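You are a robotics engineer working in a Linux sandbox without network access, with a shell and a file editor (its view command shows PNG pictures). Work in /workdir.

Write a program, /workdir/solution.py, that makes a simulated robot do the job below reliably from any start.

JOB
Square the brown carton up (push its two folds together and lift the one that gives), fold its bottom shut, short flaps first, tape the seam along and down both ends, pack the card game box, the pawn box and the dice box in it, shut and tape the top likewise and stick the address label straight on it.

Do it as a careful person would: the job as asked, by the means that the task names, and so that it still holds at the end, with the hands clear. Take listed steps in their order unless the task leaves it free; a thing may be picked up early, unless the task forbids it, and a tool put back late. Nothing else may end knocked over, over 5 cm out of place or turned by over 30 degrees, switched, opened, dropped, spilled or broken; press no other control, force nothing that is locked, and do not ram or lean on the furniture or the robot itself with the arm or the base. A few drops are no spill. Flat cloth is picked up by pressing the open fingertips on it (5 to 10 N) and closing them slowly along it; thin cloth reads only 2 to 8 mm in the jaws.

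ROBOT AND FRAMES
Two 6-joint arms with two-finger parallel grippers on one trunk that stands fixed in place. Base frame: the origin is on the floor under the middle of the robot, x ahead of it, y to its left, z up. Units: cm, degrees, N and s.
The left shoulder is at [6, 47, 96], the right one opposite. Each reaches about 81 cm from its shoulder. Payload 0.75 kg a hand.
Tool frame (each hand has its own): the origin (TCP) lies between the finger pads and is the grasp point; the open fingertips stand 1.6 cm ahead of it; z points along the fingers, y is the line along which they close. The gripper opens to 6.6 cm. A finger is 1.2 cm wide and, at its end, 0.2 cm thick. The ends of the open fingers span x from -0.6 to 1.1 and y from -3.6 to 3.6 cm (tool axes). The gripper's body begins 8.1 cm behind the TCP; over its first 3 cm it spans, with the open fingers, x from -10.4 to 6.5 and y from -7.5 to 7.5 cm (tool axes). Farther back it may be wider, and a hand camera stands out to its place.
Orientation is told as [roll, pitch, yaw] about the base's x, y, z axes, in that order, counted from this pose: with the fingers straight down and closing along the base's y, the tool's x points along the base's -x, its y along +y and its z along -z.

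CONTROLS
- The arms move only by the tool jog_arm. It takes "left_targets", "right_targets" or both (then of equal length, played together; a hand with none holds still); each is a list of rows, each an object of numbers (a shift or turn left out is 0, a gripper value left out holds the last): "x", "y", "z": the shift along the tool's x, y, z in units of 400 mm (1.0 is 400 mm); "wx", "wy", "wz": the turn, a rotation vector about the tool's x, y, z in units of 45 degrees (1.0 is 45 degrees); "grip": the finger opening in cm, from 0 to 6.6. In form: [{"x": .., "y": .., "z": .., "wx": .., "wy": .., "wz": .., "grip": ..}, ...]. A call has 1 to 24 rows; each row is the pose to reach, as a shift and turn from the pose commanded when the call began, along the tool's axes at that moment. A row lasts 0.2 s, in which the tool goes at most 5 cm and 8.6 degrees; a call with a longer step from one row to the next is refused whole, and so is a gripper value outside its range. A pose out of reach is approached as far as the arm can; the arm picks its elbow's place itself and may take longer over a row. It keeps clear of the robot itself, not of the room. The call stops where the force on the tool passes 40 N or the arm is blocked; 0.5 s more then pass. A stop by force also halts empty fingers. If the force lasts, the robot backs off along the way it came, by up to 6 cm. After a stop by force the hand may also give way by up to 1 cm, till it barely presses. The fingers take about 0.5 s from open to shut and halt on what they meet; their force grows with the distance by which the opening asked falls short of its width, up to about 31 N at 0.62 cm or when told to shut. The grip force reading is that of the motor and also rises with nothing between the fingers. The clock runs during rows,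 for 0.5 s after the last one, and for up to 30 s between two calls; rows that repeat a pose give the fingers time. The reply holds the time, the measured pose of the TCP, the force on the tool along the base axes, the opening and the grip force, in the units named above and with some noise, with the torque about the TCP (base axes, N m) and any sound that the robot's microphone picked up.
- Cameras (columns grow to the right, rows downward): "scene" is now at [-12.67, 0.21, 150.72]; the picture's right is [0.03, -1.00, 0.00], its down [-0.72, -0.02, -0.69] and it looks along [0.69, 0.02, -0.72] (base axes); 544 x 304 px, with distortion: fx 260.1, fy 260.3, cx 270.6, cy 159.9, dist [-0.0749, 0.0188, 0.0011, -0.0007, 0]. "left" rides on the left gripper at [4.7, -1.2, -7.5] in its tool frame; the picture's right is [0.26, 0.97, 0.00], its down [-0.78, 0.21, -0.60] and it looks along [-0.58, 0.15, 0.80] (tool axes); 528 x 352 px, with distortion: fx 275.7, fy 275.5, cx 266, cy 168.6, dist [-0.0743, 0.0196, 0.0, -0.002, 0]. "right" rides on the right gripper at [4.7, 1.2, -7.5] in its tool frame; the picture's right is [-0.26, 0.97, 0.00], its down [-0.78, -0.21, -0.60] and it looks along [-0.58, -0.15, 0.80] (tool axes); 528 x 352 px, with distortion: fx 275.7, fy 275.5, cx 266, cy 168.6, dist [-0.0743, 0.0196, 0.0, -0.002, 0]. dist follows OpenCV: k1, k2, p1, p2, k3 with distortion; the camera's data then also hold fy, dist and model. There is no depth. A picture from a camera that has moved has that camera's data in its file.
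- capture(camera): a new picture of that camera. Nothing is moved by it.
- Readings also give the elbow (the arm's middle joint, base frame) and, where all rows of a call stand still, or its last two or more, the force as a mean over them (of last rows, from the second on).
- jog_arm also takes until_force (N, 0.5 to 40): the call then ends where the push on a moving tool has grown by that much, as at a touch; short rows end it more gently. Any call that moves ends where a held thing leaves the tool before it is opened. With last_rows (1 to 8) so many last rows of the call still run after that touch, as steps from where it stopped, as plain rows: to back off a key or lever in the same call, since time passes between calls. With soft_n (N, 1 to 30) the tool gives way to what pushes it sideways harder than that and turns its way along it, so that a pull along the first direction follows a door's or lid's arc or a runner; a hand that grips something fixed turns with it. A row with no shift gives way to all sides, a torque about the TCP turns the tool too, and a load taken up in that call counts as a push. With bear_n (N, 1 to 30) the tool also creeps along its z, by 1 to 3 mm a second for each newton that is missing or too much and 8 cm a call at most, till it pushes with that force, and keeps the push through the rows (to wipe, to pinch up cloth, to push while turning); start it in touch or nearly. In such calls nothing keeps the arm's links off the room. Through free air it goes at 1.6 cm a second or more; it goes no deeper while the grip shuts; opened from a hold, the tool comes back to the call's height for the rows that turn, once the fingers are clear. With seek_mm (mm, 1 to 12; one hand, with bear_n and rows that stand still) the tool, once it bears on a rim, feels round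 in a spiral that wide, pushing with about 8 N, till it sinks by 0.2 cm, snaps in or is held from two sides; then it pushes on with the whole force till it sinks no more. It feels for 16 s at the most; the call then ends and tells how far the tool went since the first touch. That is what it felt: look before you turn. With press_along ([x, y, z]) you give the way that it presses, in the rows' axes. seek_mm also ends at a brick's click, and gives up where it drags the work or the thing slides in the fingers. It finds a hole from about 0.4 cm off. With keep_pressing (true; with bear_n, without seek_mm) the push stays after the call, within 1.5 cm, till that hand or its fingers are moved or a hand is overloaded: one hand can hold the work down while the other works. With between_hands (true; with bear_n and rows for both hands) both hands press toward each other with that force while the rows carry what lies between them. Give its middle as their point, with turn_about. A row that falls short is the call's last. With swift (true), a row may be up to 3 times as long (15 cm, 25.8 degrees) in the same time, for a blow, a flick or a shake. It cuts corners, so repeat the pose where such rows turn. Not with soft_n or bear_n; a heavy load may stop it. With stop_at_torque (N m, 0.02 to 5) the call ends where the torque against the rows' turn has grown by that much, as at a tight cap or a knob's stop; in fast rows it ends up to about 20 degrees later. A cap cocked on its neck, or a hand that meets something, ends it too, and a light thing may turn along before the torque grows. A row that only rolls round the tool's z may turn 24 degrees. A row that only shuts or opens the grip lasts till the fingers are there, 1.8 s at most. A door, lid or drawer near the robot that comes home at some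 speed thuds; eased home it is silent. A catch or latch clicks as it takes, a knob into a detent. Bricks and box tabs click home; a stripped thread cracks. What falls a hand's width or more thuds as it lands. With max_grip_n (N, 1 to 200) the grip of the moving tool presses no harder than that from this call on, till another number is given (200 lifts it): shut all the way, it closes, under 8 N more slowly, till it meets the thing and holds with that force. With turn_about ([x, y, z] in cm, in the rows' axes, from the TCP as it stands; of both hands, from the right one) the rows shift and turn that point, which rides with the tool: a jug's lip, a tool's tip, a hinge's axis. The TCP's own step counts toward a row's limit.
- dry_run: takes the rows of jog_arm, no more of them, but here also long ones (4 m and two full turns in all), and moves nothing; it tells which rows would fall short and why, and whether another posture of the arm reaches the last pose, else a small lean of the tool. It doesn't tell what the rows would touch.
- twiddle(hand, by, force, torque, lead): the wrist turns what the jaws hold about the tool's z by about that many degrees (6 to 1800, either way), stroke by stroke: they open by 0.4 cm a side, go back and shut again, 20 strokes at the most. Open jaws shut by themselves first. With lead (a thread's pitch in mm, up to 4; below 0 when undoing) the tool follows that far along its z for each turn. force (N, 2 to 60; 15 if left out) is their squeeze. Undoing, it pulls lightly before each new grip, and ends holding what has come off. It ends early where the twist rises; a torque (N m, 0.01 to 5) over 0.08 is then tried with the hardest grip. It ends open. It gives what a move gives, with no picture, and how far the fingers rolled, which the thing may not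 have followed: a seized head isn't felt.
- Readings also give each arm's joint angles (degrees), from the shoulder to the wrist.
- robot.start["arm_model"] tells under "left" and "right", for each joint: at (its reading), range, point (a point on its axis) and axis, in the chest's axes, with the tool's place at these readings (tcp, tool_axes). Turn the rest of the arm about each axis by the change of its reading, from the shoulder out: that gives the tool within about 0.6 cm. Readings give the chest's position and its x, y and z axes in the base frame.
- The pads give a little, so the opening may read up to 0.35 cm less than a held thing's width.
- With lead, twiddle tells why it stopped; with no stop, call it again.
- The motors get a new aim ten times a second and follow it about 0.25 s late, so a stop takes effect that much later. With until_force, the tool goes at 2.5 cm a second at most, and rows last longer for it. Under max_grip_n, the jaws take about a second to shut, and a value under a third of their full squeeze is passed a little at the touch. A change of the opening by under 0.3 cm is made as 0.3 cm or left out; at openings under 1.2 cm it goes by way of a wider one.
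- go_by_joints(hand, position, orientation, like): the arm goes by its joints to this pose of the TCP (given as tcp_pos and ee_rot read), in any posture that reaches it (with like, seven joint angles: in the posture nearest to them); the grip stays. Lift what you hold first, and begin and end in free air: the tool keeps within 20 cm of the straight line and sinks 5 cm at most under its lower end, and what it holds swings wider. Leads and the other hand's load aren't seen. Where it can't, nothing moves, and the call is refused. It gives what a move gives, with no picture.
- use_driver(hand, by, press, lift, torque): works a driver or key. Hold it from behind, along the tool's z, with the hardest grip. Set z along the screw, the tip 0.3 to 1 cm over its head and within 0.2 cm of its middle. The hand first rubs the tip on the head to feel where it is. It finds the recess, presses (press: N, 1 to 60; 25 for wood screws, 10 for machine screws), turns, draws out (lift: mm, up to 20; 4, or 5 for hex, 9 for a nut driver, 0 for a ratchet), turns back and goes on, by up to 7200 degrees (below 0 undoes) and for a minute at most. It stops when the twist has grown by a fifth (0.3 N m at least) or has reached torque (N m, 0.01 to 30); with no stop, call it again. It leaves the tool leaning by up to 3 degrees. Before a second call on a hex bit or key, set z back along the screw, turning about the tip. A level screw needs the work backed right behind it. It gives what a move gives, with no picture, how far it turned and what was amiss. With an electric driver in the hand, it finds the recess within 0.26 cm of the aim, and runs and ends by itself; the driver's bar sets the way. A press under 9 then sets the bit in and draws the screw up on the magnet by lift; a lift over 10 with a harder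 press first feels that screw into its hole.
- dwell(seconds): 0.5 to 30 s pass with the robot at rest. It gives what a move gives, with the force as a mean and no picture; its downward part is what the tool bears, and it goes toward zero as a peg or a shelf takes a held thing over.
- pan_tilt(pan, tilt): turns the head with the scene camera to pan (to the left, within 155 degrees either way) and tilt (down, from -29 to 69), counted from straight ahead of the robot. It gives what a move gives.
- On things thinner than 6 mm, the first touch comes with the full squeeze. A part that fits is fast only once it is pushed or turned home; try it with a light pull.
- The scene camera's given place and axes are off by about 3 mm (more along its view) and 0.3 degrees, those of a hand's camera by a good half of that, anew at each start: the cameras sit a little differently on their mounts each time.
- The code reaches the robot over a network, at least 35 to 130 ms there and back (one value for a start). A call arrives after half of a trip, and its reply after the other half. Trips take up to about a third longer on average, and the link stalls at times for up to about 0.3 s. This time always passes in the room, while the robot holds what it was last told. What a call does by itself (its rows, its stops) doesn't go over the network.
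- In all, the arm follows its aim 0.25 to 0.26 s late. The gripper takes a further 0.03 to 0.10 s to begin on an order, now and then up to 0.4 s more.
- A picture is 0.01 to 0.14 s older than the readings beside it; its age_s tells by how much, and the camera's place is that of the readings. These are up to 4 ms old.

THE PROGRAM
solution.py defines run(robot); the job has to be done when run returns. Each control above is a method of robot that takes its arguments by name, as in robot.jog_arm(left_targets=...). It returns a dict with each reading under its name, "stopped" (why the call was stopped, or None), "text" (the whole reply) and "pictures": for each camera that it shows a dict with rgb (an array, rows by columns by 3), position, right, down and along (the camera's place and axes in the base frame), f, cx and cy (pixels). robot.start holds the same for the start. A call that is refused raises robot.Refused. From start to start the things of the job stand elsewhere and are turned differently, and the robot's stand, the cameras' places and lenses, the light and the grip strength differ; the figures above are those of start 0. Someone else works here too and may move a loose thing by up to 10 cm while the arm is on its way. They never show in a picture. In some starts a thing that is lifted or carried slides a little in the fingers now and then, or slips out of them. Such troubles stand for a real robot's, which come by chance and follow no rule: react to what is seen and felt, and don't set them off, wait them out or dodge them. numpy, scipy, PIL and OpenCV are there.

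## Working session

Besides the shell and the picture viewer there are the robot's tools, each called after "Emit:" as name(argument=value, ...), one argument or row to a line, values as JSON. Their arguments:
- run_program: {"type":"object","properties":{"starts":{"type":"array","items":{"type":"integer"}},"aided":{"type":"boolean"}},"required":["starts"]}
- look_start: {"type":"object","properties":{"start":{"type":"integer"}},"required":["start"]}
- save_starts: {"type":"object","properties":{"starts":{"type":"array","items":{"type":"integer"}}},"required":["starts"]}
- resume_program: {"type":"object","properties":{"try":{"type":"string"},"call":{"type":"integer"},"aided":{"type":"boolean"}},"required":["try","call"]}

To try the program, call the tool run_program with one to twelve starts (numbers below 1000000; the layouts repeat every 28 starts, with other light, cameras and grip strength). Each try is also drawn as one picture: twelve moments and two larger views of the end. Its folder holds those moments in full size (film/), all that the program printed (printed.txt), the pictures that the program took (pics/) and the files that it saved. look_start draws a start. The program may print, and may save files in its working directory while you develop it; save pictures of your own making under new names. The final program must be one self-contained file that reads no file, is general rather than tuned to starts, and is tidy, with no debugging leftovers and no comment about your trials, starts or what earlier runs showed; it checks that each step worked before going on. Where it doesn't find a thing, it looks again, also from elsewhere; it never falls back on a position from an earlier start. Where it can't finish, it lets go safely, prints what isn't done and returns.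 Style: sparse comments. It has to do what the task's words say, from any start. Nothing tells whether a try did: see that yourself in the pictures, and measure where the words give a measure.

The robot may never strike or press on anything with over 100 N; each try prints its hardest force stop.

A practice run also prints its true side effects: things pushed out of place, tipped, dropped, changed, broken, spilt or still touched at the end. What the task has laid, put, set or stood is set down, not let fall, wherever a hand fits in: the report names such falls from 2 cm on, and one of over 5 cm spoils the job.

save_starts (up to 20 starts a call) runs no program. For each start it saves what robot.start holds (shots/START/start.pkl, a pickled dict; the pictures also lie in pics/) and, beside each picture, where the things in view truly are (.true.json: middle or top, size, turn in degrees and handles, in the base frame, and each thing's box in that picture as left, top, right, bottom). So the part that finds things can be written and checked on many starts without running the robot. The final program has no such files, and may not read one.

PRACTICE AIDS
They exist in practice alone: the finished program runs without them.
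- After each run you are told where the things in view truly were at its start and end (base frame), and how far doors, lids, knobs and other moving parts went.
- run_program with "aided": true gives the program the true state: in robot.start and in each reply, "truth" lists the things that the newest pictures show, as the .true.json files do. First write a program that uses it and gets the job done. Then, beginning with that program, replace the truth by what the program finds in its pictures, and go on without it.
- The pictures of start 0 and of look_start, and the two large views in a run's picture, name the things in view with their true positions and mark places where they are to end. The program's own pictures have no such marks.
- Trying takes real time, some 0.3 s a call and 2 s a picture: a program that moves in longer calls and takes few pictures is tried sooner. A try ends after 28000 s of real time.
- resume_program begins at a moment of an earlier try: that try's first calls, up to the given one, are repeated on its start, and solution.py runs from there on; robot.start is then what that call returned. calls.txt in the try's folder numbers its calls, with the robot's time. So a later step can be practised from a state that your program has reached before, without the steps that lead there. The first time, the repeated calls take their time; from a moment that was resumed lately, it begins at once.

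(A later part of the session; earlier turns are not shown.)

```bash
cd /workdir && cat src/60_steps*
```

```text
# For each box: how high over the board it is let go in the carton, and how far the hand is rolled there.
STOWAGE = {'card game box': (1.0, 0), 'pawn box': (1.3, -9), 'dice box': (4.2, -9)}


class Job(Station):
    def insist(self, step, *args, sides=(), tries=4):
        """Does a step; where it fails, clears the hands, looks anew and does it again."""
        for _ in range(tries - 1):
            try:
                return step(*args)
            except Failed as trouble:
                print(f'{trouble}; trying again')
                TROUBLE(self) #dev
                self.let_go()
                self.see_carton(sides)
        return step(*args)

    def closed_in(self, way):
        """How much nearer to each other the hands have come than they were sent, along this way from left to right."""
        return sum(arm.side * (arm.pose.p - arm.goal.p) @ way for arm in self.arms)

    def square_up(self, forces):
        """Pushes the folds together, lifts the right one and bends it on past square, against the spring-back."""
        left, right = self.arms
        start, first, force = self.carton.base, self.carton.angle if self.carton.angle > 7 else 2, next(forces)
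        across = start.R @ Y
        shift = min(max(start.p[1] + 17, 6), (self.board.inv() @ start.p)[1] + 9)

        def base(angle):
            return start.shifted(-across * np.interp(angle, (45, 60, 75, 88), (0, min(shift, 7), min(shift, 12), shift)))

        def stop(angle, lean, off=0.0, up=0.0):
            tilt = np.interp(angle, (15, 45, 60, 75, 88), (22, 28, 35, 40, 44))
            axes = turn(Z * lean[0]) @ turn(-Y * lean[1]) @ aim(heading(-90, 90 - tilt), X)
            touch = vec(-2.5, LONG / 2 + 0.3 + off, 1.1 * sind(tilt) + angle / 90 + up)
            return base(angle) @ tip(touch, axes, (-0.55, 0, 1.6))

        def lift(angle, off=0.0, up=0.0):
            tilt = np.interp(angle, (30, 70, 100, 150), (3.5, 10, 10, 4))
            touch = vec(-2.5, 6.5 - LONG / 2 - WIDE * cosd(angle) - off, 2 * CARD + WIDE * sind(angle) + up)
            return base(angle) @ tip(touch, from_rpy((tilt, 0, 0)), (0, 3.3, 1.6))

        def press(angle, squeeze, down=0.0, up=0.0):
            self.drive({left: [stop(min(angle, 88), lean)], right: [lift(angle, up=up)]}, speed=2 + angle / 20,
                       push={left: -squeeze * across, right: squeeze * across - down * Z})
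            if angle in (8, 15): S(left, right); TC(self) #dev
            if self.closed_in(-across) > 2.2:
                raise Failed('the fold slipped off the fingers')

        def stops(lean):
            return [stop(0, lean, -3, 6), stop(0, lean, 1.6, 1), *(stop(angle, lean) for angle in (0, 45, 60, 75, 88)),
                    stop(88, lean, 4, 1), stop(88, lean, 5, 7)]

        lean = min(itertools.product((0, 15, 30), range(0, 31, 5)),
                   key=lambda lean: sum(lean) / 4 + self.effort(left, stops(lean), 'carton', *BOXES))
        P('shift', shift, 'lean', lean) #dev
        self.reach(right, lift(first, 1, 7), [lift(angle) for angle in (first, 45, 90, 135)], grip=6.6)
        self.reach(left, stop(0, lean, -3, 6), stops(lean), grip=0)
        self.watch_carton()
        self.drive({left: [stop(0, lean, -3, 1.1), stop(0, lean, 1.6, 1.1), stop(0, lean, 1, 0.2)],
                    right: [lift(first, 1, 3), lift(first, 1, 1), lift(first, 0.8, -0.15)]}, speed=5)
        press(first, force, up=-0.15)
        for angle, squeeze in ((8, force), (15, force), (30, 9), (45, 7), (60, 5), (75, 4), (88, 4)):
            if angle > first:
                press(angle, squeeze)
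        self.expect(Carton.lying(base(88), 100))
        self.drive({left: [stop(88, lean, 4, 1)], right: [lift(100, up=0.4)]}, speed=5, push={right: 2 * across - 8 * Z})
        self.move(left, stop(88, lean, 5, 7))
        self.park(left)
        self.move(right, *(lift(angle, up=0.6) for angle in (110, 120, 128, 136)), speed=6, push={right: 1.5 * across - 6 * Z})
        self.take(self.robot.dwell(seconds=8))
        self.move(right, *(lift(angle, up=0.6) for angle in (120, 105, 95)), speed=8)
        self.move(right, *(lift(angle, up=0.8) for angle in (85, 75)), lift(70, 1, 5), speed=3)
        self.expect(Carton.lying(base(88), 80))
        if self.see_carton().angle < 66:
            raise Failed('the carton has sprung back')

    def stand_up(self, spot):
        """Stands the lying tube on its far end, by the upper long flap of the near one."""
        if self.carton.upright:
            return
        arm, was = self.right, self.carton.other_end()
        goal = Carton.standing(*spot.p[:2], spot.yaw, was.angle)
        hinge, along, normal = was.flap(RIGHT_SIDE, 0)

        def carried(part, up, nearer):
            tilt = min(90, 126 * part)
            x, y, _ = was.pose.p + (goal.pose.p - was.pose.p) * min(1, 2 * part) - X * nearer * sind(180 * part)
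            axes = turn(Z * (spot.yaw - was.pose.yaw) * part) @ was.pose.R @ turn(X * tilt)
            return Pose((x, y, TABLE + (HIGH / 2 + FLAP) * sind(tilt) + (WIDE / 2 + CARD) * cosd(tilt) + up), axes)

        def way(slant, nearer):
            grip = tip(hinge + along * 5.5 + X * sind(slant), aim(X * sind(slant) - along * cosd(slant), -normal))
            return [was.pose @ grip.shifted(along * back) for back in (7, 0)] + [
                carried(part, up, nearer) @ grip for part, up in ((0, 2.5), *((k / 7, 6) for k in range(1, 7)), (1, 2), (1, 0))]

        poses = min(itertools.starmap(way, itertools.product((10, 20, 0), (0, 4, 8))), key=lambda poses: arm.best_track(poses)[1])
        self.reach(arm, poses[0], poses[1:], grip=4)
        self.watch_carton()
        self.move(arm, poses[1], speed=6)
        self.seize(arm, 'carton', 0.1, 0.7)
        self.expect(goal, self.carton)
        arm.load = (0.08, 10 * Z)
        self.move(arm, *poses[2:-1], speed=8)
        arm.load = (0.0, np.zeros(3))
        self.move(arm, poses[-1], speed=3)
        self.release(arm, 4)
        self.move(arm, poses[-1].shifted(5 * Z), speed=8)
        if not self.see_carton().upright:
            raise Failed('the carton has not stayed up')

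    def swivel(self, spot):
        """Brings the standing carton to the spot and turns it, by a long flap."""
        arm = self.right

        def hand(rim, up=0.0):
            return rim @ tip((0, -WIDE / 2 - CARD / 2, 5.5 + up), aim(-Z, Y))

        for _ in range(4):
            was = self.carton
            goal = Carton.standing(*spot.p[:2], spot.yaw, was.angle, was.flaps, was.sealed)
            miss = goal.pose.minus(was.pose)
            if abs(miss[2]) < 5 and np.linalg.norm(miss[3:]) < 2 or max(was.flaps[2:]) > 20:
                return
            way = [hand(was.rim.toward(goal.rim, t), 1.5) for t in np.linspace(0, 1, 7)]
            way = arm.either_way([hand(was.rim, 5), hand(was.rim), *way, hand(goal.rim), hand(goal.rim, 5)])
            self.reach(arm, way[0], way[1:], grip=4)
            self.watch_carton()
            self.move(arm, way[1], speed=8)
            self.seize(arm, 'carton', 0.1, 0.7)
            self.expect(goal, *([was] if abs(miss[2]) > 45 else []))
            self.move(arm, *way[2:-2], speed=8)
            self.move(arm, way[-2], speed=3)
            self.release(arm, 4)
            self.move(arm, way[-1], speed=8)
            self.see_carton()
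        raise Failed('the carton could not be turned')

    def fold_short_flaps(self):
        """Both at once and with the pads' edges, a little toward the sharp corners, which also squares the tube."""
        self.swivel(self.spot(-60))
        carton = self.carton

        def gap(angle):
            return np.interp(angle, (45, 75), (2.6, 1.3))

        def hand(arm, angle, off=0.0, up=0.0):
            side, squared = NEAR_END if arm is self.left else FAR_END, np.interp(angle, (0, 30), (carton.angle, 90))
            hinge, along, normal = Carton(Pose(), squared).flap(side, angle)
            _, _, slant, outward = Carton(Pose(), squared).wall(side)
            dip = np.interp(angle, (0, 20, 35, 50, 70, 90, 130), (55, 70, 73, 67, 57, 55, 63))
            dip = min(dip, 65) if arm is self.left else dip
            touch = hinge + along * np.interp(angle, (45, 90), (6.0, 5.2)) + normal * (CARD / 2 + off) + up * Z
            touch += slant * arm.side * np.clip(0.075 * (90 - carton.angle), -1.3, 1.3)
            return carton.pose @ tip(touch, aim(-outward * cosd(dip) - Z * sind(dip), Z), (0, -gap(angle) / 2, 1.6))

        for arm in (self.right, self.left):
            self.reach(arm, hand(arm, 0, 3, 3), [hand(arm, angle) for angle in (0, 20, 35, 60, 90, 118)], grip=gap(0))
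        self.watch_carton()
        self.drive({arm: [hand(arm, 0, 1)] for arm in self.arms}, speed=8)
        for angle, inward, down in ((8, 1.5, 0), (20, 3, 0.5), (35, 4, 2), (50, 3.5, 3), (70, 2, 4), (90, 0, 5), (118, -1, 5)):
            self.drive({arm: [hand(arm, angle)] for arm in self.arms}, speed=4, grip=gap(angle), firm=True,
                       push={arm: carton.pose.R @ vec(arm.side * inward, 0, -down) for arm in self.arms})
            if angle in (20,): TC(self) #dev
            if angle == 35:
                self.carton = Carton(carton.pose, 90, np.maximum(carton.flaps, (35, 35, 0, 0)), carton.sealed)
                if abs(self.watch_carton(slack=3).angle - 90) > 25:
                    raise Failed('the carton is giving way sideways')
        self.drive({arm: [hand(arm, 90), hand(arm, 70), hand(arm, 70, 3, 3)] for arm in self.arms}, speed=6)
        self.carton.flaps[:2] = 60
        if min(self.see_carton(ENDS).flaps[:2]) < 35:
            raise Failed('a short flap is still up')

    def crease(self, side):
        """Squeezes a short flap against its wall until it stays below the rim."""
        if abs(self.carton.pose.yaw + 60) > 12 or np.linalg.norm((self.carton.pose.p - self.spot(-60).p)[:2]) > 3:
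            self.swivel(self.spot(-60))
        arm, carton = self.right, self.carton
        middle, _, slant, normal = carton.wall(side)

        def hand(up):
            return carton.rim @ tip(middle - 1.7 * normal + 2 * slant + up * Z, pointing(180 - carton.angle, 76))

        self.reach(arm, hand(9.5), [hand(-4.1)], grip=6.6)
        self.watch_carton()
        self.move(arm, hand(-4.1), speed=7)
        self.grip(arm, 2.0)
        self.take(self.robot.dwell(seconds=10))
        P('crease', arm.opening, arm.squeeze) #dev
        if arm.squeeze < 1.5:
            raise Failed('the fingers missed a short flap')
        self.grip(arm, 6.6)
        self.move(arm, hand(9.5), speed=10)
        carton.flaps[side] = 94
        self.see_carton()

    def fold_long_flaps(self):
        """Folds both at once; the left hand then holds them down."""
        self.swivel(self.spot(-32))
        gap, rest = 2.8, {self.left: self.carton.flaps[LEFT_SIDE], self.right: self.carton.flaps[RIGHT_SIDE]}

        def hand(arm, angle, off=0.0, up=0.0):
            angle, out = max(angle, rest[arm] - 15), CARD / 2 + off
            x = -1.5 - arm.side * np.interp(angle, (35, 70), (0, 2))
            y, z = arm.side * (8.2 - 6 * sind(angle) + out * cosd(angle)), 6 * cosd(angle) + out * sind(angle) + up
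            if arm is self.left:
                return self.carton.rim @ tip((x, y, z), aim(heading(-50, 45), Y), (0.5, gap / 2, 1.6))
            return self.carton.rim @ tip((x, y, z), aim(heading(90, 48), Y), (0, -gap / 2, 1.6))

        for arm in (self.right, self.left):
            self.reach(arm, hand(arm, 0, 2, 4), [hand(arm, angle) for angle in (0, 35, 70, 90)], grip=gap)
        self.watch_carton()
        self.drive({arm: [hand(arm, 0, 1)] for arm in self.arms}, speed=8)
        for angle, inward, down in ((8, 1.5, 0), (20, 3, 0.5), (35, 4, 2), (50, 4, 3), (70, 3, 5), (90, 1, 8)):
            self.drive({arm: [hand(arm, angle)] for arm in self.arms}, speed=4, firm=True,
                       push={arm: self.carton.pose.R @ vec(0, -arm.side * inward, -down)
                             for arm in self.arms if angle >= rest[arm]})
            self.carton.flaps[2:] = np.maximum(self.carton.flaps[2:], angle)
            if angle == 35:
                self.carton = self.watch_carton(LONG_SIDES, slack=4)
                if min(self.carton.flaps[2:]) < 15:
                    raise Jammed('a long flap is stuck against a short one')
        TC(self) #dev
        self.hold(self.carton.rim @ tip((-5.3, 0, 0.2), pointing(-45, 45), (0.55, 0, 1.6)), grip=6.6)
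        self.move(self.right, self.right.goal.shifted(self.carton.pose.R @ vec(0, -4, 5)), speed=8)
        S(self.left) #dev
        if self.see_carton(LONG_SIDES, [self.right]).flaps[RIGHT_SIDE] < 72:
            raise Failed('a long flap has sprung up')
        self.carton.flaps[2:] = 90

    def hold(self, pose, **options):
        self.move(self.left, pose, speed=5, push={self.left: -12 * Z}, **options)

    def take_gun(self):
        """Grips the handle lightly, lets the gun swing down in the fingers and then holds it fast."""
        arm = self.right

        def way(twist, nearer):
            gun = self.things['tape gun'].pose
            askew, eased = gun.turned(Z * twist, gun @ GUN_PIVOT), gun.turned(Z * twist) @ Pose(-nearer * X)
            poses = [tipped(askew, 0), tipped(askew, 3)] + [tipped(eased, angle) for angle in np.linspace(5, GUN_TILT, 6)]
            return [poses[0].shifted(8 * Z), *poses, poses[-1].shifted(6 * Z - 2 * X)]

        def easiest():
            """At the end of the wrist's roll or of the arm's reach, the gun is first turned or drawn nearer a little."""
            best = min(itertools.product(range(-12, 13, 4), range(0, 10, 3)),
                       key=lambda easing: arm.best_track(way(*easing))[1] + 2 * abs(easing[0]) + easing[1])
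            P('gun', best) #dev
            return way(*best)

        self.find('tape gun', [arm])
        poses = easiest()
        self.reach(arm, poses[0], poses[1:], grip=6.6)
        self.gun_home = self.confirm(arm, 'tape gun')
        self.gun_way = easiest()
        self.reach(arm, self.gun_way[0], self.gun_way[1:])
        self.move(arm, self.gun_way[1].shifted(4.5 * Z), speed=8, grip=5.5)
        self.settle(arm)
        self.move(arm, self.gun_way[1], speed=6)
        self.seize(arm, 'tape gun', 1.7, 3.2, 12)
        del self.things['tape gun']
        arm.load = (0.2, GUN_GRIP.inv() @ vec(-15, 4.5, 0))
        self.move(arm, *self.gun_way[2:-1], speed=6)
        self.grip(arm, 0)
        arm.load, arm.cargo = (0.35, GUN_GRIP.inv() @ vec(-12, 4.5, 0)), GUN_GRIP.inv() @ GUN_OUTLINE
        self.move(arm, self.gun_way[-1], speed=8)
        aside = np.r_[-14, arm.goal_joints[1:]]
        self.way_back = [np.r_[aside[:5], -65], aside, arm.goal_joints]
        self.glide(arm, aside, self.way_back[0])

    def return_gun(self):
        arm = self.right
        self.glide(arm, *self.way_back)
        self.move(arm, self.gun_way[-2].shifted(0.2 * Z), speed=6)
        arm.load, arm.cargo = (0.2, GUN_GRIP.inv() @ vec(-15, 4.5, 0)), np.zeros((0, 3))
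        self.grip(arm, 0, 12)
        self.move(arm, *self.gun_way[-3:0:-1], speed=6)
        self.release(arm, 5.5)
        self.note('tape gun', self.gun_home)
        self.move(arm, arm.goal.shifted(9 * Z), speed=8)

    def lay_tape(self, strip):
        def make_way():
            beside = strip.top @ tip((0, 6.4, 0.2), pointing(-60, 38), (0.55, 0, 1.6))
            self.move(self.left, self.left.goal.shifted(2 * Z), beside.shifted(2 * Z), grip=4, speed=10)
            self.hold(beside)

        self.move(self.right, strip.top @ gun_at(16, -3, 90, -14) @ GUN_GRIP, speed=12)
        strip.aside -= 0.3
        strip.hover('far', -4.3, 2.4, speed=10)
        strip.run('far', (-4.3, -1.2))
        strip.aside += 0.3
        strip.go(13.8, 2.8, 88)
        strip.hover('top', 8.8, 1.3)
        strip.run('top', (8.8, 6.0, 3.2, 0.6, -2.0, -4.5, -7.0, -9.6), make_way)
        strip.go(-13.8, 3.2, 26, speed=8)
        strip.hover('near', -1.0, 1.0)
        strip.run('near', (-1.0, -3.9))
        self.heard('snap')
        strip.go(-16.5, -2, 26, speed=8)
        for z in (4, 8, 12):
            strip.go(-18, z, 45, speed=8)
            if self.heard('snap'):
                break

    def seal(self):
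        try:
            self.fold_long_flaps()
        except Jammed:
            self.let_go()
            self.see_carton(LONG_SIDES)
            for side in ENDS:
                self.crease(side)
            self.fold_long_flaps()
        self.take_gun()
        GT(self) #dev
        strip, trail = Strip(self, self.carton.rim), self.right.trail.copy()
        try:
            self.lay_tape(strip)
        finally:
            strip.leave()
            self.right.trail = trail
            self.move(self.left, self.left.goal.shifted(4 * Z), speed=8)
            GT(self) #dev
            if self.right.held:
                self.return_gun()
        if max(self.see_carton(LONG_SIDES).flaps[2:]) < 75:
            raise Failed('the tape does not hold the flaps')
        self.carton.flaps[2:] = 90

    def flip(self):
        """Turns the carton over between both hands, whose open fingers straddle two opposite edges."""
        was, depth = self.carton, 2.3
        if was.sealed:
            return
        corner = was.wall(NEAR_END)[0] + was.wall(LEFT_SIDE)[0] + heading(-45) * (3.3 - CARD * 2 ** 0.5)
        axis, (x, y), low = unit(-corner), self.spot(30, -16).p[:2], TABLE + HIGH / 2 + CARD + depth
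        start = was.pose.shifted(-depth * Z)
        stages = [(0, start), (0, start.shifted(3 * Z))]
        stages += [(t, flat_pose(x, y, -40 - 8 * t, TABLE + 21 - 3 * t)) for t in np.linspace(0, 1, 13)]
        stages += [(1, flat_pose(x, y, -48, low + up)) for up in (2, 0)]

        def hand(arm, stage, off=0.0, up=0.0):
            t, frame = stage
            dip = 20 * cosd(180 * t) - 17 if arm is self.left else 33 * cosd(180 * t) + 3
            inward = heading(-45) * arm.side
            touch = arm.side * corner - inward * (off + 0.55 * abs(sind(dip)))
            frame = frame.turned(frame.R @ axis * 180 * t).shifted(up * Z)
            return frame @ tip(touch, aim(inward * cosd(dip) - Z * sind(dip), heading(45)))

        def carry(stages, force=7.0, off=0.0, up=0.0, speed=8):
            self.drive({arm: [hand(arm, stage, off, up) for stage in stages] for arm in self.arms}, speed, spin=25,
                       push={arm: stages[-1][1].R @ axis * force * arm.side for arm in self.arms})

        for arm in (self.right, self.left):
            self.reach(arm, hand(arm, stages[0], 5, 5), [hand(arm, stage) for stage in stages], grip=6.6)
        self.watch_carton()
        carry(stages[:1], 0, off=3.5)
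        carry(stages[:1], 0, off=0.5, speed=5)
        carry(stages[:1], speed=3)
        yaw = -48 + 2 * np.degrees(np.arctan2(axis[1], axis[0]))
        self.expect(Carton.standing(x, y, yaw, 180 - was.angle, sealed=True), was)
        for part in (stages[1:2], stages[2:6], stages[6:11], stages[11:-1]):
            carry(part)
            TC(self); P('closed in', self.closed_in(part[-1][1].R @ axis)) #dev
            if self.closed_in(part[-1][1].R @ axis) > 2.5:
                raise Failed('the carton slipped from between the hands')
        carry(stages[-1:], speed=4)
        carry(stages[-1:], 0)
        carry(stages[-1:], 0, off=4, speed=6)
        carry(stages[-1:], 0, off=6, up=5)
        if not self.see_carton().sealed:
            raise Failed('the carton has not been turned over')

    def box_grips(self, arm, name, pose, tilts=(15,), rolls=(0,), offsets=(0,)):
        """The ways, in the box's frame, in which this hand can take it there, with their cost; the best first."""
        width, height = BOXES[name][1:]
        grips, opening = [], arm.opening
        arm.opening = min(width + 1.8, 6.6)
        for way, tilt, roll, offset in itertools.product((0, 180), tilts, rolls, offsets):
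            low = max(0.3 + 0.55 * sind(tilt) + arm.opening / 2 * abs(sind(roll)), height - 2.1)
            grip = tip((offset + (height / 2 - low) * sind(tilt), 0, low), pointing(0, 90 - tilt)).turned(X * roll)
            grip = grip.turned(Z * way, np.zeros(3))
            track, cost = arm.best_track([(pose @ grip).shifted(8 * Z), pose @ grip])
            room = -1 if track is None else self.room(arm, track, ('table', name)).min()
            if room > 0.1:
                grips.append((cost / 10 + tilt / 20 + abs(roll) / 4 + abs(offset) + 3 / min(room, 3), arm, grip))
        arm.opening = opening
        return sorted(grips, key=lambda choice: choice[0])

    def pick(self, arm, name, grip):
        width, pose = BOXES[name][1], self.things[name].pose
        self.lookout(arm, pose.p + 2 * Z, (pose @ grip).R, [(pose @ grip).shifted(8 * Z), pose @ grip])
        pose = self.confirm(arm, name)
        self.move(arm, (pose @ grip).shifted(8 * Z), (pose @ grip).shifted(3.5 * Z), speed=10, grip=min(width + 1.8, 6.6))
        self.picture(arm.name) #dev
        self.settle(arm, within=0.12)
        self.move(arm, pose @ grip, speed=5)
        self.seize(arm, name, width - 0.6, width + 0.6, 10)
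        arm.cargo, arm.load = Block(grip.inv(), *BOUNDS[name][1:]).points(), (0.08, np.zeros(3))
        del self.things[name]
        self.move(arm, arm.goal.shifted(8 * Z), speed=10)

    def put(self, arm, name, pose):
        self.move(arm, pose.shifted(1.5 * Z), speed=7)
        self.move(arm, pose, speed=3)
        S(arm) #dev
        self.release(arm, min(BOXES[name][1] + 1.4, 6.6))

    def relay_place(self, name, arm, grip):
        """A free place on the board where this hand can put the box for the right one to take."""
        kept, places = self.things.pop(name), []
        for x, y, yaw in itertools.product(range(28, 50, 3), range(-9, 13, 3), (25, 55, 85, -95, -125, -155)):
            pose = flat_pose(x, y, yaw)
            outline = Block(pose, *BOUNDS[name][1:]).points(3)
            room = min(block.distance(outline).min() for key, block in self.things.items() if key != 'table')
            if room > 2 and (np.abs(self.board.inv() @ outline)[:, :2] < MAT).all() and np.hypot(x - 6, y + 47) < 65:
                places.append((np.hypot(x - 35, y - 2) - 2 * min(room, 5), pose))
        self.things[name], best = kept, (np.inf, None)
        for _, pose in sorted(places, key=lambda place: place[0]):
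            cost = self.effort(arm, [(pose @ grip).shifted(8 * Z), pose @ grip], name)
            grips = self.box_grips(self.right, name, pose) if cost < 40 else []
            if grips and cost / 10 + grips[0][0] < best[0]:
                best = (cost / 10 + grips[0][0], pose)
            if best[0] < 5:
                break
        return best[1]

    def relay(self, name):
        """Brings the box to where the right hand, which alone reaches into the carton, can take it well."""
        grips = [choice for arm in self.arms for choice in self.box_grips(
            arm, name, self.things[name].pose, (0, 15, 30, 42), (0, -9, 9, -17, 17), (0, -1.8, 1.8))]
        for _, arm, grip in sorted(grips, key=lambda choice: choice[0])[:6]:
            place = self.relay_place(name, arm, grip)
            if place:
                break
        else:
            raise Failed(f'the {name} cannot be brought within reach')
        P(name, 'relay', arm.name, place.p, place.yaw, to_rpy(grip.R), grip.p) #dev
        self.park(*(other for other in self.arms if other is not arm))
        self.pick(arm, name, grip)
        self.reach(arm, (place @ grip).shifted(8 * Z), [place @ grip])
        self.put(arm, name, place @ grip)
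        self.move(arm, arm.goal.shifted(8 * Z), speed=8)
        self.note(name, place)
        self.park(self.left)

    def pack(self, name):
        """The boxes go side by side and the dice on the pawns, low enough for the short flaps to swing past them."""
        right, (level, roll) = self.right, STOWAGE[name]
        if name not in self.things and self.fallen_in(name):
            return
        self.swivel(self.spot(-90, -26))
        camera = next(self.views(self.arms))
        for other in BOXES:
            if other in self.things:
                self.find(other, camera=camera)
        grips = self.box_grips(right, name, self.things[name].pose)
        if not grips or grips[0][0] > 6:
            self.relay(name)
            grips = self.box_grips(right, name, self.things[name].pose)
        if not grips:
            raise Failed(f'the right hand cannot take the {name}')
        self.pick(right, name, grips[0][2])
        floor = flat_pose(*self.carton.pose.p[:2], self.carton.pose.yaw)

        def way_in(yaw):
            """The gripper's rail barely fits, so it goes in rolled, one end after the other."""
            seated = Pose(level * Z, turn(Z * yaw)) @ grips[0][2]

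            def hand(z, roll, aside):
                return floor @ seated.turned(X * roll, seated @ (-9 * Z)).shifted(vec(0, aside, z - seated.p[2]))

            side, low = np.sign(roll) or 1, seated.p[2]
            entry = [hand(z, 12 * side, aside * side) for z, aside in ((23, 0), (15.5, 0.7), (12.3, 0.7), (11, -0.6), (9, -0.6))]
            sweep = [] if roll else [hand(low + 0.2, 20, 0.3), hand(low + 0.2, 25, 0.5), hand(low + 3, 20, 0)]
            return [*entry, hand(low, roll, 0), *sweep, hand(9, 12 * side, 0), entry[0]]

        poses = min(map(way_in, (0, 180)), key=lambda poses: right.best_track(poses)[1])
        self.reach(right, poses[0], poses[1:])
        self.watch_carton(slack=0.9)
        self.move(right, poses[1], speed=8)
        self.settle(right, within=0.12)
        self.move(right, *poses[2:5], speed=4)
        S(right) #dev
        self.put(right, name, poses[5])
        if not roll:
            self.move(right, poses[6], speed=4)
            self.move(right, poses[7], speed=3, grip=5.6)
        self.move(right, *poses[6 if roll else 8:], speed=8)
        inside = self.shows_inside(name)
        for n in BOXES: P(n, np.round(floor.inv() @ W(self) @ SPY.fresh[n]['centre'], 1), SPY.fresh[n]['tilt']) if n in SPY.fresh and n not in self.things else 0 #dev
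        self.see_carton()
        if not inside and self.locate(self.picture('scene'), name):
            raise Failed(f'the {name} is not in the carton')

    def stick_label(self):
        """Peels the label off by its free end, lays it on a flap from the other end on, and smooths it."""
        left, right = self.arms
        place = self.carton.rim @ Pose((0, 3.6, CARD / 2))

        def pinch(x, z):
            return tip((x, 0, z), aim(heading(0, 25), -Z))

        def wipe(x, z=0.0):
            return place @ tip((x, 0, z), pointing(0, 90))

        arc = [pinch(-4.4, 1.1), pinch(-4.2, 2), pinch(-3.4, 4.2), pinch(-2.2, 6.6), pinch(-2.2, 12)]
        self.find('label')
        label = self.things['label'].pose
        self.reach(left, label @ pinch(-13, 8) @ Pose(5 * X), [label @ pinch(-4.4, 0)], grip=6.6)
        label = self.confirm(left, 'label')
        self.move(left, label @ pinch(-7.5, 0.2), speed=6, grip=3)
        self.settle(left, within=0.12)
        self.move(left, label @ pinch(-4.4, 0.2), speed=4)
        self.seize(left, 'label', -1, 0.3)
        del self.things['label']
        self.move(left, *(label @ pose for pose in arc), speed=3)
        LT(self) #dev
        if self.locate(self.picture('scene'), 'label', label):
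            P('label seems to be on the feeder', self.seen[0]) #dev
        left.cargo = np.array([(x, 2.5, 11.5) for x in (-3.8, 3.8)])
        self.reach(left, place @ arc[-1], [place @ arc[0]])
        self.watch_carton()
        self.move(left, place @ pinch(-2.2, 8.5), speed=6)
        self.settle(left, within=0.12)
        LT(self) #dev
        self.move(left, *(place @ pose for pose in arc[-2::-1]), speed=4)
        left.empty()
        self.reach(right, wipe(3.5, 6), [wipe(5), wipe(-5)], grip=4)
        self.move(right, wipe(3.5, 1), speed=6)
        self.move(right, wipe(3.5), speed=3, push={right: -6 * Z})
        self.grip(left, 1.5)
        self.move(left, place @ pinch(-8, 1.5), speed=3)
        self.move(left, place @ pinch(-15, 6), speed=8)
        self.park(left)
        for opening in (4.0, 6.0, 1.6):
            self.move(right, right.goal.shifted(Z), speed=5)
            self.move(right, wipe(5, 1), speed=8, grip=opening)
            self.move(right, wipe(5), speed=3, push={right: -5 * Z})
            self.move(right, wipe(-5.2), speed=3, push={right: -5 * Z})
            S(right); TC(self); T('address') #dev
        self.move(right, right.goal.shifted(6 * Z), speed=8)
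        self.see_carton()

    def close_end(self):
        self.insist(self.fold_short_flaps, sides=ENDS)
        for side in ENDS:
            self.insist(self.crease, side)
        self.insist(self.seal, sides=LONG_SIDES)

    def work(self):
        self.get_bearings()
        self.survey()
        self.insist(self.square_up, iter((12, 14, 16, 16)))
        self.insist(self.stand_up, self.spot(-60))
        self.close_end()
        self.insist(self.flip)
        for name in BOXES:
            self.insist(self.pack, name, tries=6)
        self.close_end()
        self.insist(self.stick_label)
```

```bash
cd /workdir && cat src/50_station* src/45_tape*
```

```text
BOXES = {'card game box': vec(9.0, 5.6, 2.2), 'pawn box': vec(7.0, 5.2, 3.0), 'dice box': vec(5.8, 4.0, 2.0)}
COLOURS = {'tape gun': 'blue', 'label': 'white', 'card game box': 'green', 'pawn box': 'blue', 'dice box': 'red',
           'carton': 'brown'}
# For each rigid thing: how high its frame lies over the board, and its corners in that frame.
BOUNDS = {'tape gun': (2.9, (-29.5, -1.2, -2.9), (1.2, 11.4, 2.7)), 'label': (7.5, (-5.7, -3.8, -0.05), (5.7, 3.8, 0)),
          **{name: (0, size * (-0.5, -0.5, 0), size * (0.5, 0.5, 1)) for name, size in BOXES.items()}}


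def coloured_shape(name):
    """Faces and edge weights of the part of a thing that has its colour: of the gun, the handle and the hub."""
    if name != 'tape gun':
        return box_faces(*BOUNDS[name][1:]), np.full((6, 4), 0.25 if name == 'label' else 0.5)
    hub = [vec(-10.5, 6, 2.6) + 3.7 * np.array([0 * X, *(heading(a + b) for b in (0, 22.5, 45))]) for a in range(0, 360, 45)]
    return np.vstack([box_faces((-29.5, 2.1, -1.6), (-16.5, 4.6, 1.6)), hub]), np.array([[0.5] * 4] * 6 + [[0, 1, 1, 0]] * 8)


class Station(Body):
    """Finds the things on the board and keeps track of them."""

    def look(self, arm, slack=0.7, learn=True):
        """A picture of this hand's camera, placed by the board's lines where they show."""
        camera = self.picture(arm.name).at(arm.camera_pose())
        found = locate_camera(camera, self.board, slack)
        if found is None:
            return camera
        if learn:
            arm.learn(*found)
        expected = np.diag(np.repeat([0.6 * slack, 0.3 * slack], 3) ** 2)
        change = expected @ np.linalg.solve(expected + found[1], found[0].minus(arm.camera_pose()))
        return camera.at(arm.camera_pose().nudged(change))

    def park(self, *arms):
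        for arm in arms:
            pose = Pose((24, 52 * arm.side, 108), DOWN)
            if np.linalg.norm(pose.p - arm.goal.p) > 2:
                self.reach(arm, pose)

    def views(self, arms):
        """Pictures of the board, from the head and then from the hands that are free to move."""
        self.park(*arms)
        yield self.picture('scene')
        yield self.picture('scene')
        for arm in arms:
            for y in (28, 8) if arm is self.left else (-42, -18):
                self.reach(arm, Pose((30, y, 112), DOWN), grip=6.6)
                yield self.look(arm)
            self.park(arm)

    def get_bearings(self):
        for arm in self.arms:
            self.jump(arm, arm.solve(Pose((30, 38 * arm.side, 108), DOWN), arm.joints)[0])
        self.park(*self.arms)
        for pan, tilt in ((-12, 50), (0, 45), (-25, 55)):
            self.take(self.robot.pan_tilt(pan=pan, tilt=tilt))
            self.backdrop = self.picture('scene')
            self.board = find_board(self.backdrop)
            if self.board:
                break
        else:
            raise Failed('the packing board was not found')
        self.things['leaflet'] = Block(self.board, (24, -60, 0), (60, 60, 26))
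        views = {self.right: [((40, -42, 100), (0, 20, 0)), ((45, -30, 97), (20, 0, 90)), ((40, -18, 99), (10, -5, -50))],
                 self.left: [((36, 22, 100), (-10, 20, 0)), ((45, 22, 99), (-5, 0, -90)), ((40, 16, 99), (-25, 0, 40))]}
        for k in range(3):
            self.drive({arm: [Pose(poses[k][0], from_rpy(poses[k][1]))] for arm, poses in views.items()}, spin=40)
            for arm in views:
                self.look(arm, slack=(3, 1.5, 1.5)[k])
        for arm in views:
            if np.sqrt(np.diag(arm.doubt)[:6]).max() > 1.5:
                raise Failed(f'the {arm.name} camera could not be placed on the board')

    def hidden(self, camera):
        """The pixels that the robot may cover."""
        solids = []
        for arm in self.arms:
            if camera.name == arm.name:
                solids += [arm.pose @ finger_points(arm.opening, side, 0.15) for side in (-1, 1)]
            elif camera.name == 'scene':
                points, radii = arm.hull(arm.joints + arm.errors[:6])
                solids += [arm.pose @ HAND, *(arm.pose @ finger_points(arm.opening, side, 0.5) for side in (-1, 1))]
                solids += [middle + 5 * np.vstack([camera.pose.R.T, -camera.pose.R.T]) for middle in points[radii > 0]]
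        return camera.covered(solids)

    def sight(self, camera, name):
        mat = self.board @ (np.random.default_rng(0).uniform(-1, 1, (3000, 3)) * (*MAT, 0))
        colours = np.nan_to_num(camera.sample(mat))
        colours = colours[(saturation(colours) < 0.3) & (colours.min(1) > 40)]
        grey = np.median(colours, 0) if len(colours) > 20 else np.full(3, 110.0)
        evidence = likeness(camera, COLOURS[name], grey)
        if name == 'carton' and camera.name == 'scene':
            # Wood is brown too, so beside the mat only what has changed counts.
            change = cv2.GaussianBlur(np.log((camera.image + 10) / (self.backdrop.image + 10)), (0, 0), 0.7)
            change = np.linalg.norm(change - np.median(change, (0, 1)), axis=-1)
            wood = likeness(self.backdrop, 'brown', grey) > -0.5
            wood &= ~camera.covered([Block(self.board, (-MAT[0], -MAT[1], 0), (*MAT, 0)).points()])
            evidence[wood] = np.minimum(evidence, np.clip(4 * change - 0.8, -0.5, 0.5))[wood]
        if name == 'carton' and 'tape gun' in self.things:
            evidence[camera.covered([Block(self.things['tape gun'].pose, (-16, 0, -2.9), (-5, 12, 2.7)).points()])] *= 0.1
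        if name == 'pawn box' and 'tape gun' in self.things:
            parts = np.split(self.things['tape gun'].pose @ coloured_shape('tape gun')[0].reshape(-1, 3), [24])
            evidence[cv2.dilate(camera.covered(parts).astype(np.uint8), np.ones((5, 5))) > 0] = -1
        return Sight(camera, evidence, self.hidden(camera))

    def note(self, name, pose):
        self.things[name] = Block(pose, *BOUNDS[name][1:])
        if name == 'label':
            self.things['feeder'] = Block(pose, (-3.4, -6, -7.5), (8.6, 6, 0))

    def locate(self, camera, name, near=None):
        """The pose of a thing that lies level, near a given one or anywhere on the board; None if it doesn't show."""
        sight, (faces, weights) = self.sight(camera, name), coloured_shape(name)
        if near:
            faces, weights, z = faces[:6], weights[:6], near.p[2]
            groups = [[(*near.p[:2], near.yaw + yaw) for yaw in (range(-90, 90, 15) if name in BOXES else [0])]]
        else:
            middle, z = faces[:6].mean((0, 1)), TABLE + BOUNDS[name][0]
            groups = [[(*(p - turn(Z * yaw) @ middle)[:2], yaw) for yaw in range(-90, 270 if name == 'tape gun' else 90, 15)]
                      for p in sight.patches(self.board, z + middle[2], np.ptp(faces[:6], axis=(0, 1))[:2].mean())]
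        fits = [flat_pose(*search(lambda x: sight.score(flat_pose(*x, z) @ faces, weights), guesses, vec(0.7, 0.7, 7)), z)
                for guesses in groups]
        if name == 'label' and not near:
            # Unlike a patch of sun, the label has the black front of its feeder under it.
            fits = [pose for pose in fits if camera.sample(pose @ np.linspace((-3.4, -3, -5), (-3.4, 3, -5), 9)).mean() < 55]
        pose = max(fits, key=lambda pose: sight.quality(pose @ faces), default=None)
        self.seen = (sight.quality(pose @ faces), sight, (pose @ faces, weights)) if pose else (0, sight, None) #dev
        return pose if pose and sight.quality(pose @ faces) > (0.55 if near else 0.8 if name == 'label' else 0.65) else None

    def find(self, name, arms=None, camera=None):
        """Looks whether the thing is still where it was, and else for its new place."""
        was = self.things[name].pose if name in self.things else None
        for camera in itertools.chain([camera] if camera else [], self.views(self.arms if arms is None else arms)):
            pose = was and self.locate(camera, name, was)
            if pose and np.linalg.norm(pose.p - was.p) < 1.2:
                return
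            pose = self.locate(camera, name)
            TP(self, name, pose) #dev
            if pose:
                return self.note(name, pose)
        raise Failed(f'the {name} was not found')

    def lookout(self, arm, target, axes, then=()):
        """Brings the hand, turned about as the axes are, to where its camera has the target in full view."""
        poses = []
        for tilt, distance in itertools.product((10, 0, -15, 25), (22, 27)):
            upright = aim(-Z, axes[:, 1]) @ turn(-Y * tilt)
            poses.append(tip(target, upright, arm.eye @ (distance * Z)))
        costs = [self.effort(arm, [pose, *then[:1]]) + k for k, pose in enumerate(poses)]
        self.reach(arm, poses[np.argmin(costs)], then, grip=6.6)

    def confirm(self, arm, name):
        """The exact pose of a thing that this hand's camera has to see about where it was."""
        was, middle = self.things[name].pose, coloured_shape(name)[0][:6].mean((0, 1))
        pose = self.locate(self.look(arm), name, was)
        TP(self, name, pose) #dev
        if pose:
            self.note(name, pose)
        if not pose or np.linalg.norm(pose @ middle - was @ middle) > 2 or abs(pose.minus(was)[2]) > 20:
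            raise Failed(f'the {name} has moved')
        return pose

    def expect(self, carton, *maybe):
        """Notes how the carton should be now, and how else it may be if the step has failed."""
        self.carton, self.maybe, self.things['carton'] = carton, maybe, carton.block()
        return carton

    def locate_carton(self, camera, like, sides=()):
        """Score and state of a carton that lies or stands as the given one does; fits the flaps of these sides."""
        sight, flaps = self.sight(camera, 'carton'), like.flaps.copy()
        frame, steps = like.pose if like.upright else like.base, vec(1, 1, 4, 5)
        play = 2.4 if like.sealed or min(flaps[:2]) > 55 else 65
        expected = vec(*frame.p[:2], frame.yaw, like.angle)

        def made(x):
            if like.upright:
                return Carton.standing(*x[:3], np.clip(x[3], 90 - play, 90 + play), flaps, like.sealed)
            return Carton.lying(flat_pose(*x[:3]), np.clip(x[3], 2, 135))

        def score(x):
            surprise = np.tanh(np.r_[(x - expected) / steps / 3, (flaps - like.flaps) / 40]) ** 2
            return sight.score(*made(x).shape()) - 25 * surprise.sum()

        def flap_score(side, angle):
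            flaps[side] = angle
            return score(x)

        x = search(score, expected + np.array(list(itertools.product((-1.2, 0, 1.2), repeat=4))) * steps, steps)
        if sight.quality(made(x).shape()[0]) < 0.75 or np.abs((x - expected) / steps).max() > 2:
            angles = {like.angle, 90 - play * 0.6, 90 + play * 0.6} if like.upright else (4, 30, 55, 80)
            guesses = [(*(self.board @ vec(a, b, 0))[:2], frame.yaw + yaw, angle) for a in range(-16, 13, 4)
                       for b in range(-20, 25, 4) for yaw in range(-45, 46, 15) for angle in angles]
            x = max(x, search(score, guesses, 2 * steps), key=score)
        for side in 2 * sides:
            flaps[side] = max(range(-9, 112 if side in ENDS else 91, 3), key=lambda angle: flap_score(side, angle))
            x = climb(score, x, steps / 2)
        self.seen = sight.quality(made(x).shape()[0]), sight, made(x).shape() #dev
        return (score(x), made(x)) if sight.quality(made(x).shape()[0]) > 0.5 else (-np.inf, None)

    def see_carton(self, sides=(), arms=None):
        self.things['carton'] = self.carton.block()
        for camera in self.views(self.arms if arms is None else arms):
            fits = [self.locate_carton(camera, like, sides) for like in (self.carton, *self.maybe)]
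            carton = max(fits, key=lambda fit: fit[0])[1]
            if self.maybe: P('  scores', [round(f[0], 0) for f in fits]); self.locate_carton(camera, carton or self.carton) #dev
            carton = TS(self, carton, carton or self.carton, sides) #dev
            if carton:
                return self.expect(carton)
        raise Failed('the carton was not found')

    def shows_inside(self, name):
        """Whether the right hand's camera sees this box in the open carton; glare may hide it from one place."""
        arm, top = self.right, self.carton.rim.shifted(FLAP * Z)
        for eye in ((-5, 0, 15), (3, 3, 15)):
            poses = [top @ Pose(R=turn(Z * way)) @ tip(eye, pointing(0, 112), arm.eye.p) for way in (0, 180)]
            self.reach(arm, min(poses, key=lambda pose: self.effort(arm, [pose])), grip=6.6)
            camera = self.picture(arm.name).at(arm.camera_pose())
            inside = camera.covered([Block(self.carton.pose, (-10, -7.5, 0), (10, 7.5, 0)).points()])
            count = (self.sight(camera, name).coarse[inside & (camera.image.max(-1) > 60)] > 0.5).sum()
            P('  inside', count) #dev
            if count > 200:
                return True
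        return False

    def fallen_in(self, name):
        """Looks for a box that has left the hand, and tells whether it is in the carton."""
        if self.shows_inside(name):
            return True
        self.find(name)
        if self.carton.block().distance(self.things[name].pose.p + Z) < 0:
            del self.things[name]
        return name not in self.things

    def watch_carton(self, sides=(), slack=1.2):
        """Looks at the carton past the hands, which stay where they are; it has to be about as expected."""
        seen = self.locate_carton(self.picture('scene'), self.carton, sides)[1]
        seen = TS(self, seen, self.carton, sides) #dev
        miss = (seen or self.carton).pose.minus(self.carton.pose)
        if np.linalg.norm(miss[3:]) > slack or abs(miss[2]) > 5 * slack:
            raise Failed('the carton has moved')
        return seen or self.carton

    def survey(self):
        camera = next(self.views(self.arms))
        for name in BOUNDS:
            self.find(name, camera=camera)
        self.expect(Carton.lying(self.board, 2))
        self.see_carton()

    def spot(self, azimuth, y=-14):
        """Where the carton can stand, turned this way, nearest to where the hands work best."""
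        others = [block.points(4) for name, block in self.things.items() if name in (*BOUNDS, 'feeder')]

        def cost(pose):
            room = Carton(pose).block().distance(np.vstack([*others, np.zeros(3)])).min()
            overhang = max(0, -10.5 - (self.board.inv() @ pose.p)[0])
            return np.hypot(1.5 * (pose.p[0] - 43), pose.p[1] - y) + 5 * max(0, 2.5 - room) + 5 * overhang

        return min((flat_pose(a, b, azimuth) for a in range(39, 50) for b in range(y - 8, y + 11)), key=cost)


# The gun's frame: the origin in the roller, x from the handle to the roller, y toward the roll.
GUN_TILT, GUN_PIVOT = 45, vec(-19.3, 3.35, 0)
GUN_OUTLINE = np.array([(x, y, z) for x, y in ((1, -1), (0, 3), (-7, 10), (-14, 10), (-12, 0.5)) for z in (-2.9, 2.7)]
                       + [(-29.5, 3.35, 0)])
WALL_ROLL, TOP_ROLL = 12.6, 1.5


def gun_grip(tilt):
    """The tool in the gun's frame once the gun has swung by this angle in the fingers."""
    return tip((-18.7, 3.35, -1.7), turn(180 * Z) @ DOWN).turned(-tilt * Y, vec(-18.7, 0, -1.3))


GUN_GRIP = gun_grip(GUN_TILT + 2)


def tipped(gun, angle):
    """The tool's pose when it has raised the lying gun about its nose by this angle."""
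    return gun.turned(gun.R @ Y * angle, gun @ vec(1.0, -0.5, -2.9)) @ gun_grip(angle)


def gun_at(x, z, slope, y=0.0):
    """The gun in the frame on the carton's top, whose x runs along the seam away from the robot."""
    axes = np.column_stack([vec(cosd(slope), 0, -sind(slope)), vec(sind(slope), 0, cosd(slope)), -Y])
    return Pose((x, y, z), axes)


class Strip:
    """Lays tape with the held gun; the rip of the roll tells that it sticks."""

    def __init__(self, body, top):
        self.body, self.arm, self.top = body, body.right, top
        self.skew = self.slide = self.aside = self.lean = 0.0
        self.forces = {'far': 4.8, 'top': 4.8, 'near': 5.4}

    def held(self, skew):
        return GUN_GRIP.turned(-Z * skew, GUN_PIVOT).shifted(-X * self.slide)

    def roller(self, skew=None):
        return (self.top.inv() @ self.arm.pose @ self.held(self.skew if skew is None else skew).inv()).p

    def go(self, x, z, slope, push=np.zeros(3), speed=4):
        self.arm.contact = self.held(self.skew).inv().p
        pose = self.top @ gun_at(x, z, slope, self.aside + self.lean) @ self.held(self.skew)
        self.body.move(self.arm, pose, speed=speed, push={self.arm: self.top.R @ push})
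        TR(self, push) #dev

    @staticmethod
    def place(face, along):
        """Where the roller stands on this face, the gun's slope there, and the face's normal."""
        if face == 'top':
            return along, TOP_ROLL, 73 + 0.7 * along, Z
        return (WALL_ROLL, along, 95, X) if face == 'far' else (-WALL_ROLL, along, 24, -X)

    def hover(self, face, along, gap, speed=4):
        x, z, slope, normal = self.place(face, along)
        self.skew = self.lean = 0.0
        self.go(x + gap * normal[0], z + gap * normal[2], slope, speed=speed)

    def press(self, face, along, force):
        """Rolls there under this force, and learns from the touch how the gun has given way in the fingers."""
        x, z, slope, normal = self.place(face, along)
        self.go(x, z, slope, -force * normal)
        if face == 'far':
            self.skew = min(np.arange(-3, 16, 0.25), key=lambda skew: abs(self.roller(skew)[0] - x))
        else:
            self.slide = np.clip(self.slide + (self.roller() - (x, 0, z)) @ normal, -2, 2)
        self.lean = np.clip(self.lean + 0.6 * (self.aside - self.roller()[1]), -0.6, 0.6)

    def land(self, face, along):
        self.hover(face, along, 0.6)
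        self.body.settle(self.arm)
        self.press(face, along, 3)
        self.press(face, along, self.forces[face])

    def roll(self, face, behind, along):
        """Rolls on to this place and tells whether tape has come, if need be under more force."""
        if behind != along:
            self.body.heard('rip')
            self.press(face, along, self.forces[face])
        if self.body.heard('rip'):
            return True
        for more in (0.8, 1.6):
            self.press(face, along, self.forces[face] + more)
            if self.body.heard('rip'):
                self.forces[face] = min(self.forces[face] + more, 6.5)
                return True
        return False

    def stick(self, face, behind, along):
        """Lays the tape up to this place; where none comes, the roller is off the seam and tries to either side."""
        middle, first = self.aside, behind == along
        for shift in (0, -0.9, 0.9, -1.9, 1.9):
            if shift:
                self.hover(face, along, 1.0)
                self.aside = middle + shift
                self.hover(face, behind, 1.0)
                self.land(face, behind)
            if self.roll(face, behind, along):
                self.aside += 0.4 * first * np.sign(shift)
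                return
        raise Failed('the tape has not stuck all along')

    def run(self, face, stations, halfway=None):
        self.body.heard('rip')
        self.land(face, stations[0])
        for k, along in enumerate(stations):
            self.stick(face, stations[max(k - 1, 0)], along)
            if k == 2 and halfway:
                halfway()
        P(face, f'f{self.forces[face]:.1f} sk{self.skew:.0f} sl{self.slide:.1f} y{self.aside:.1f}', *ROLL); ROLL.clear() #dev
        self.hover(face, stations[-1], 1.2)

    def leave(self):
        """Takes the gun from wherever it is to the carton's right."""
        gun = self.top.inv() @ self.arm.goal @ GUN_GRIP.inv()
        out = gun.shifted(X * np.sign(gun.p[0]) * 2 * (gun.p[2] < 1 and abs(gun.p[0]) > 11))
        up = out.shifted(Z * max(0, 4 - gun.p[2]))
        self.body.move(self.arm, *(self.top @ pose @ GUN_GRIP for pose in (out, up, gun_at(0.7 * gun.p[0], 6, 75, -22))), speed=12)
```

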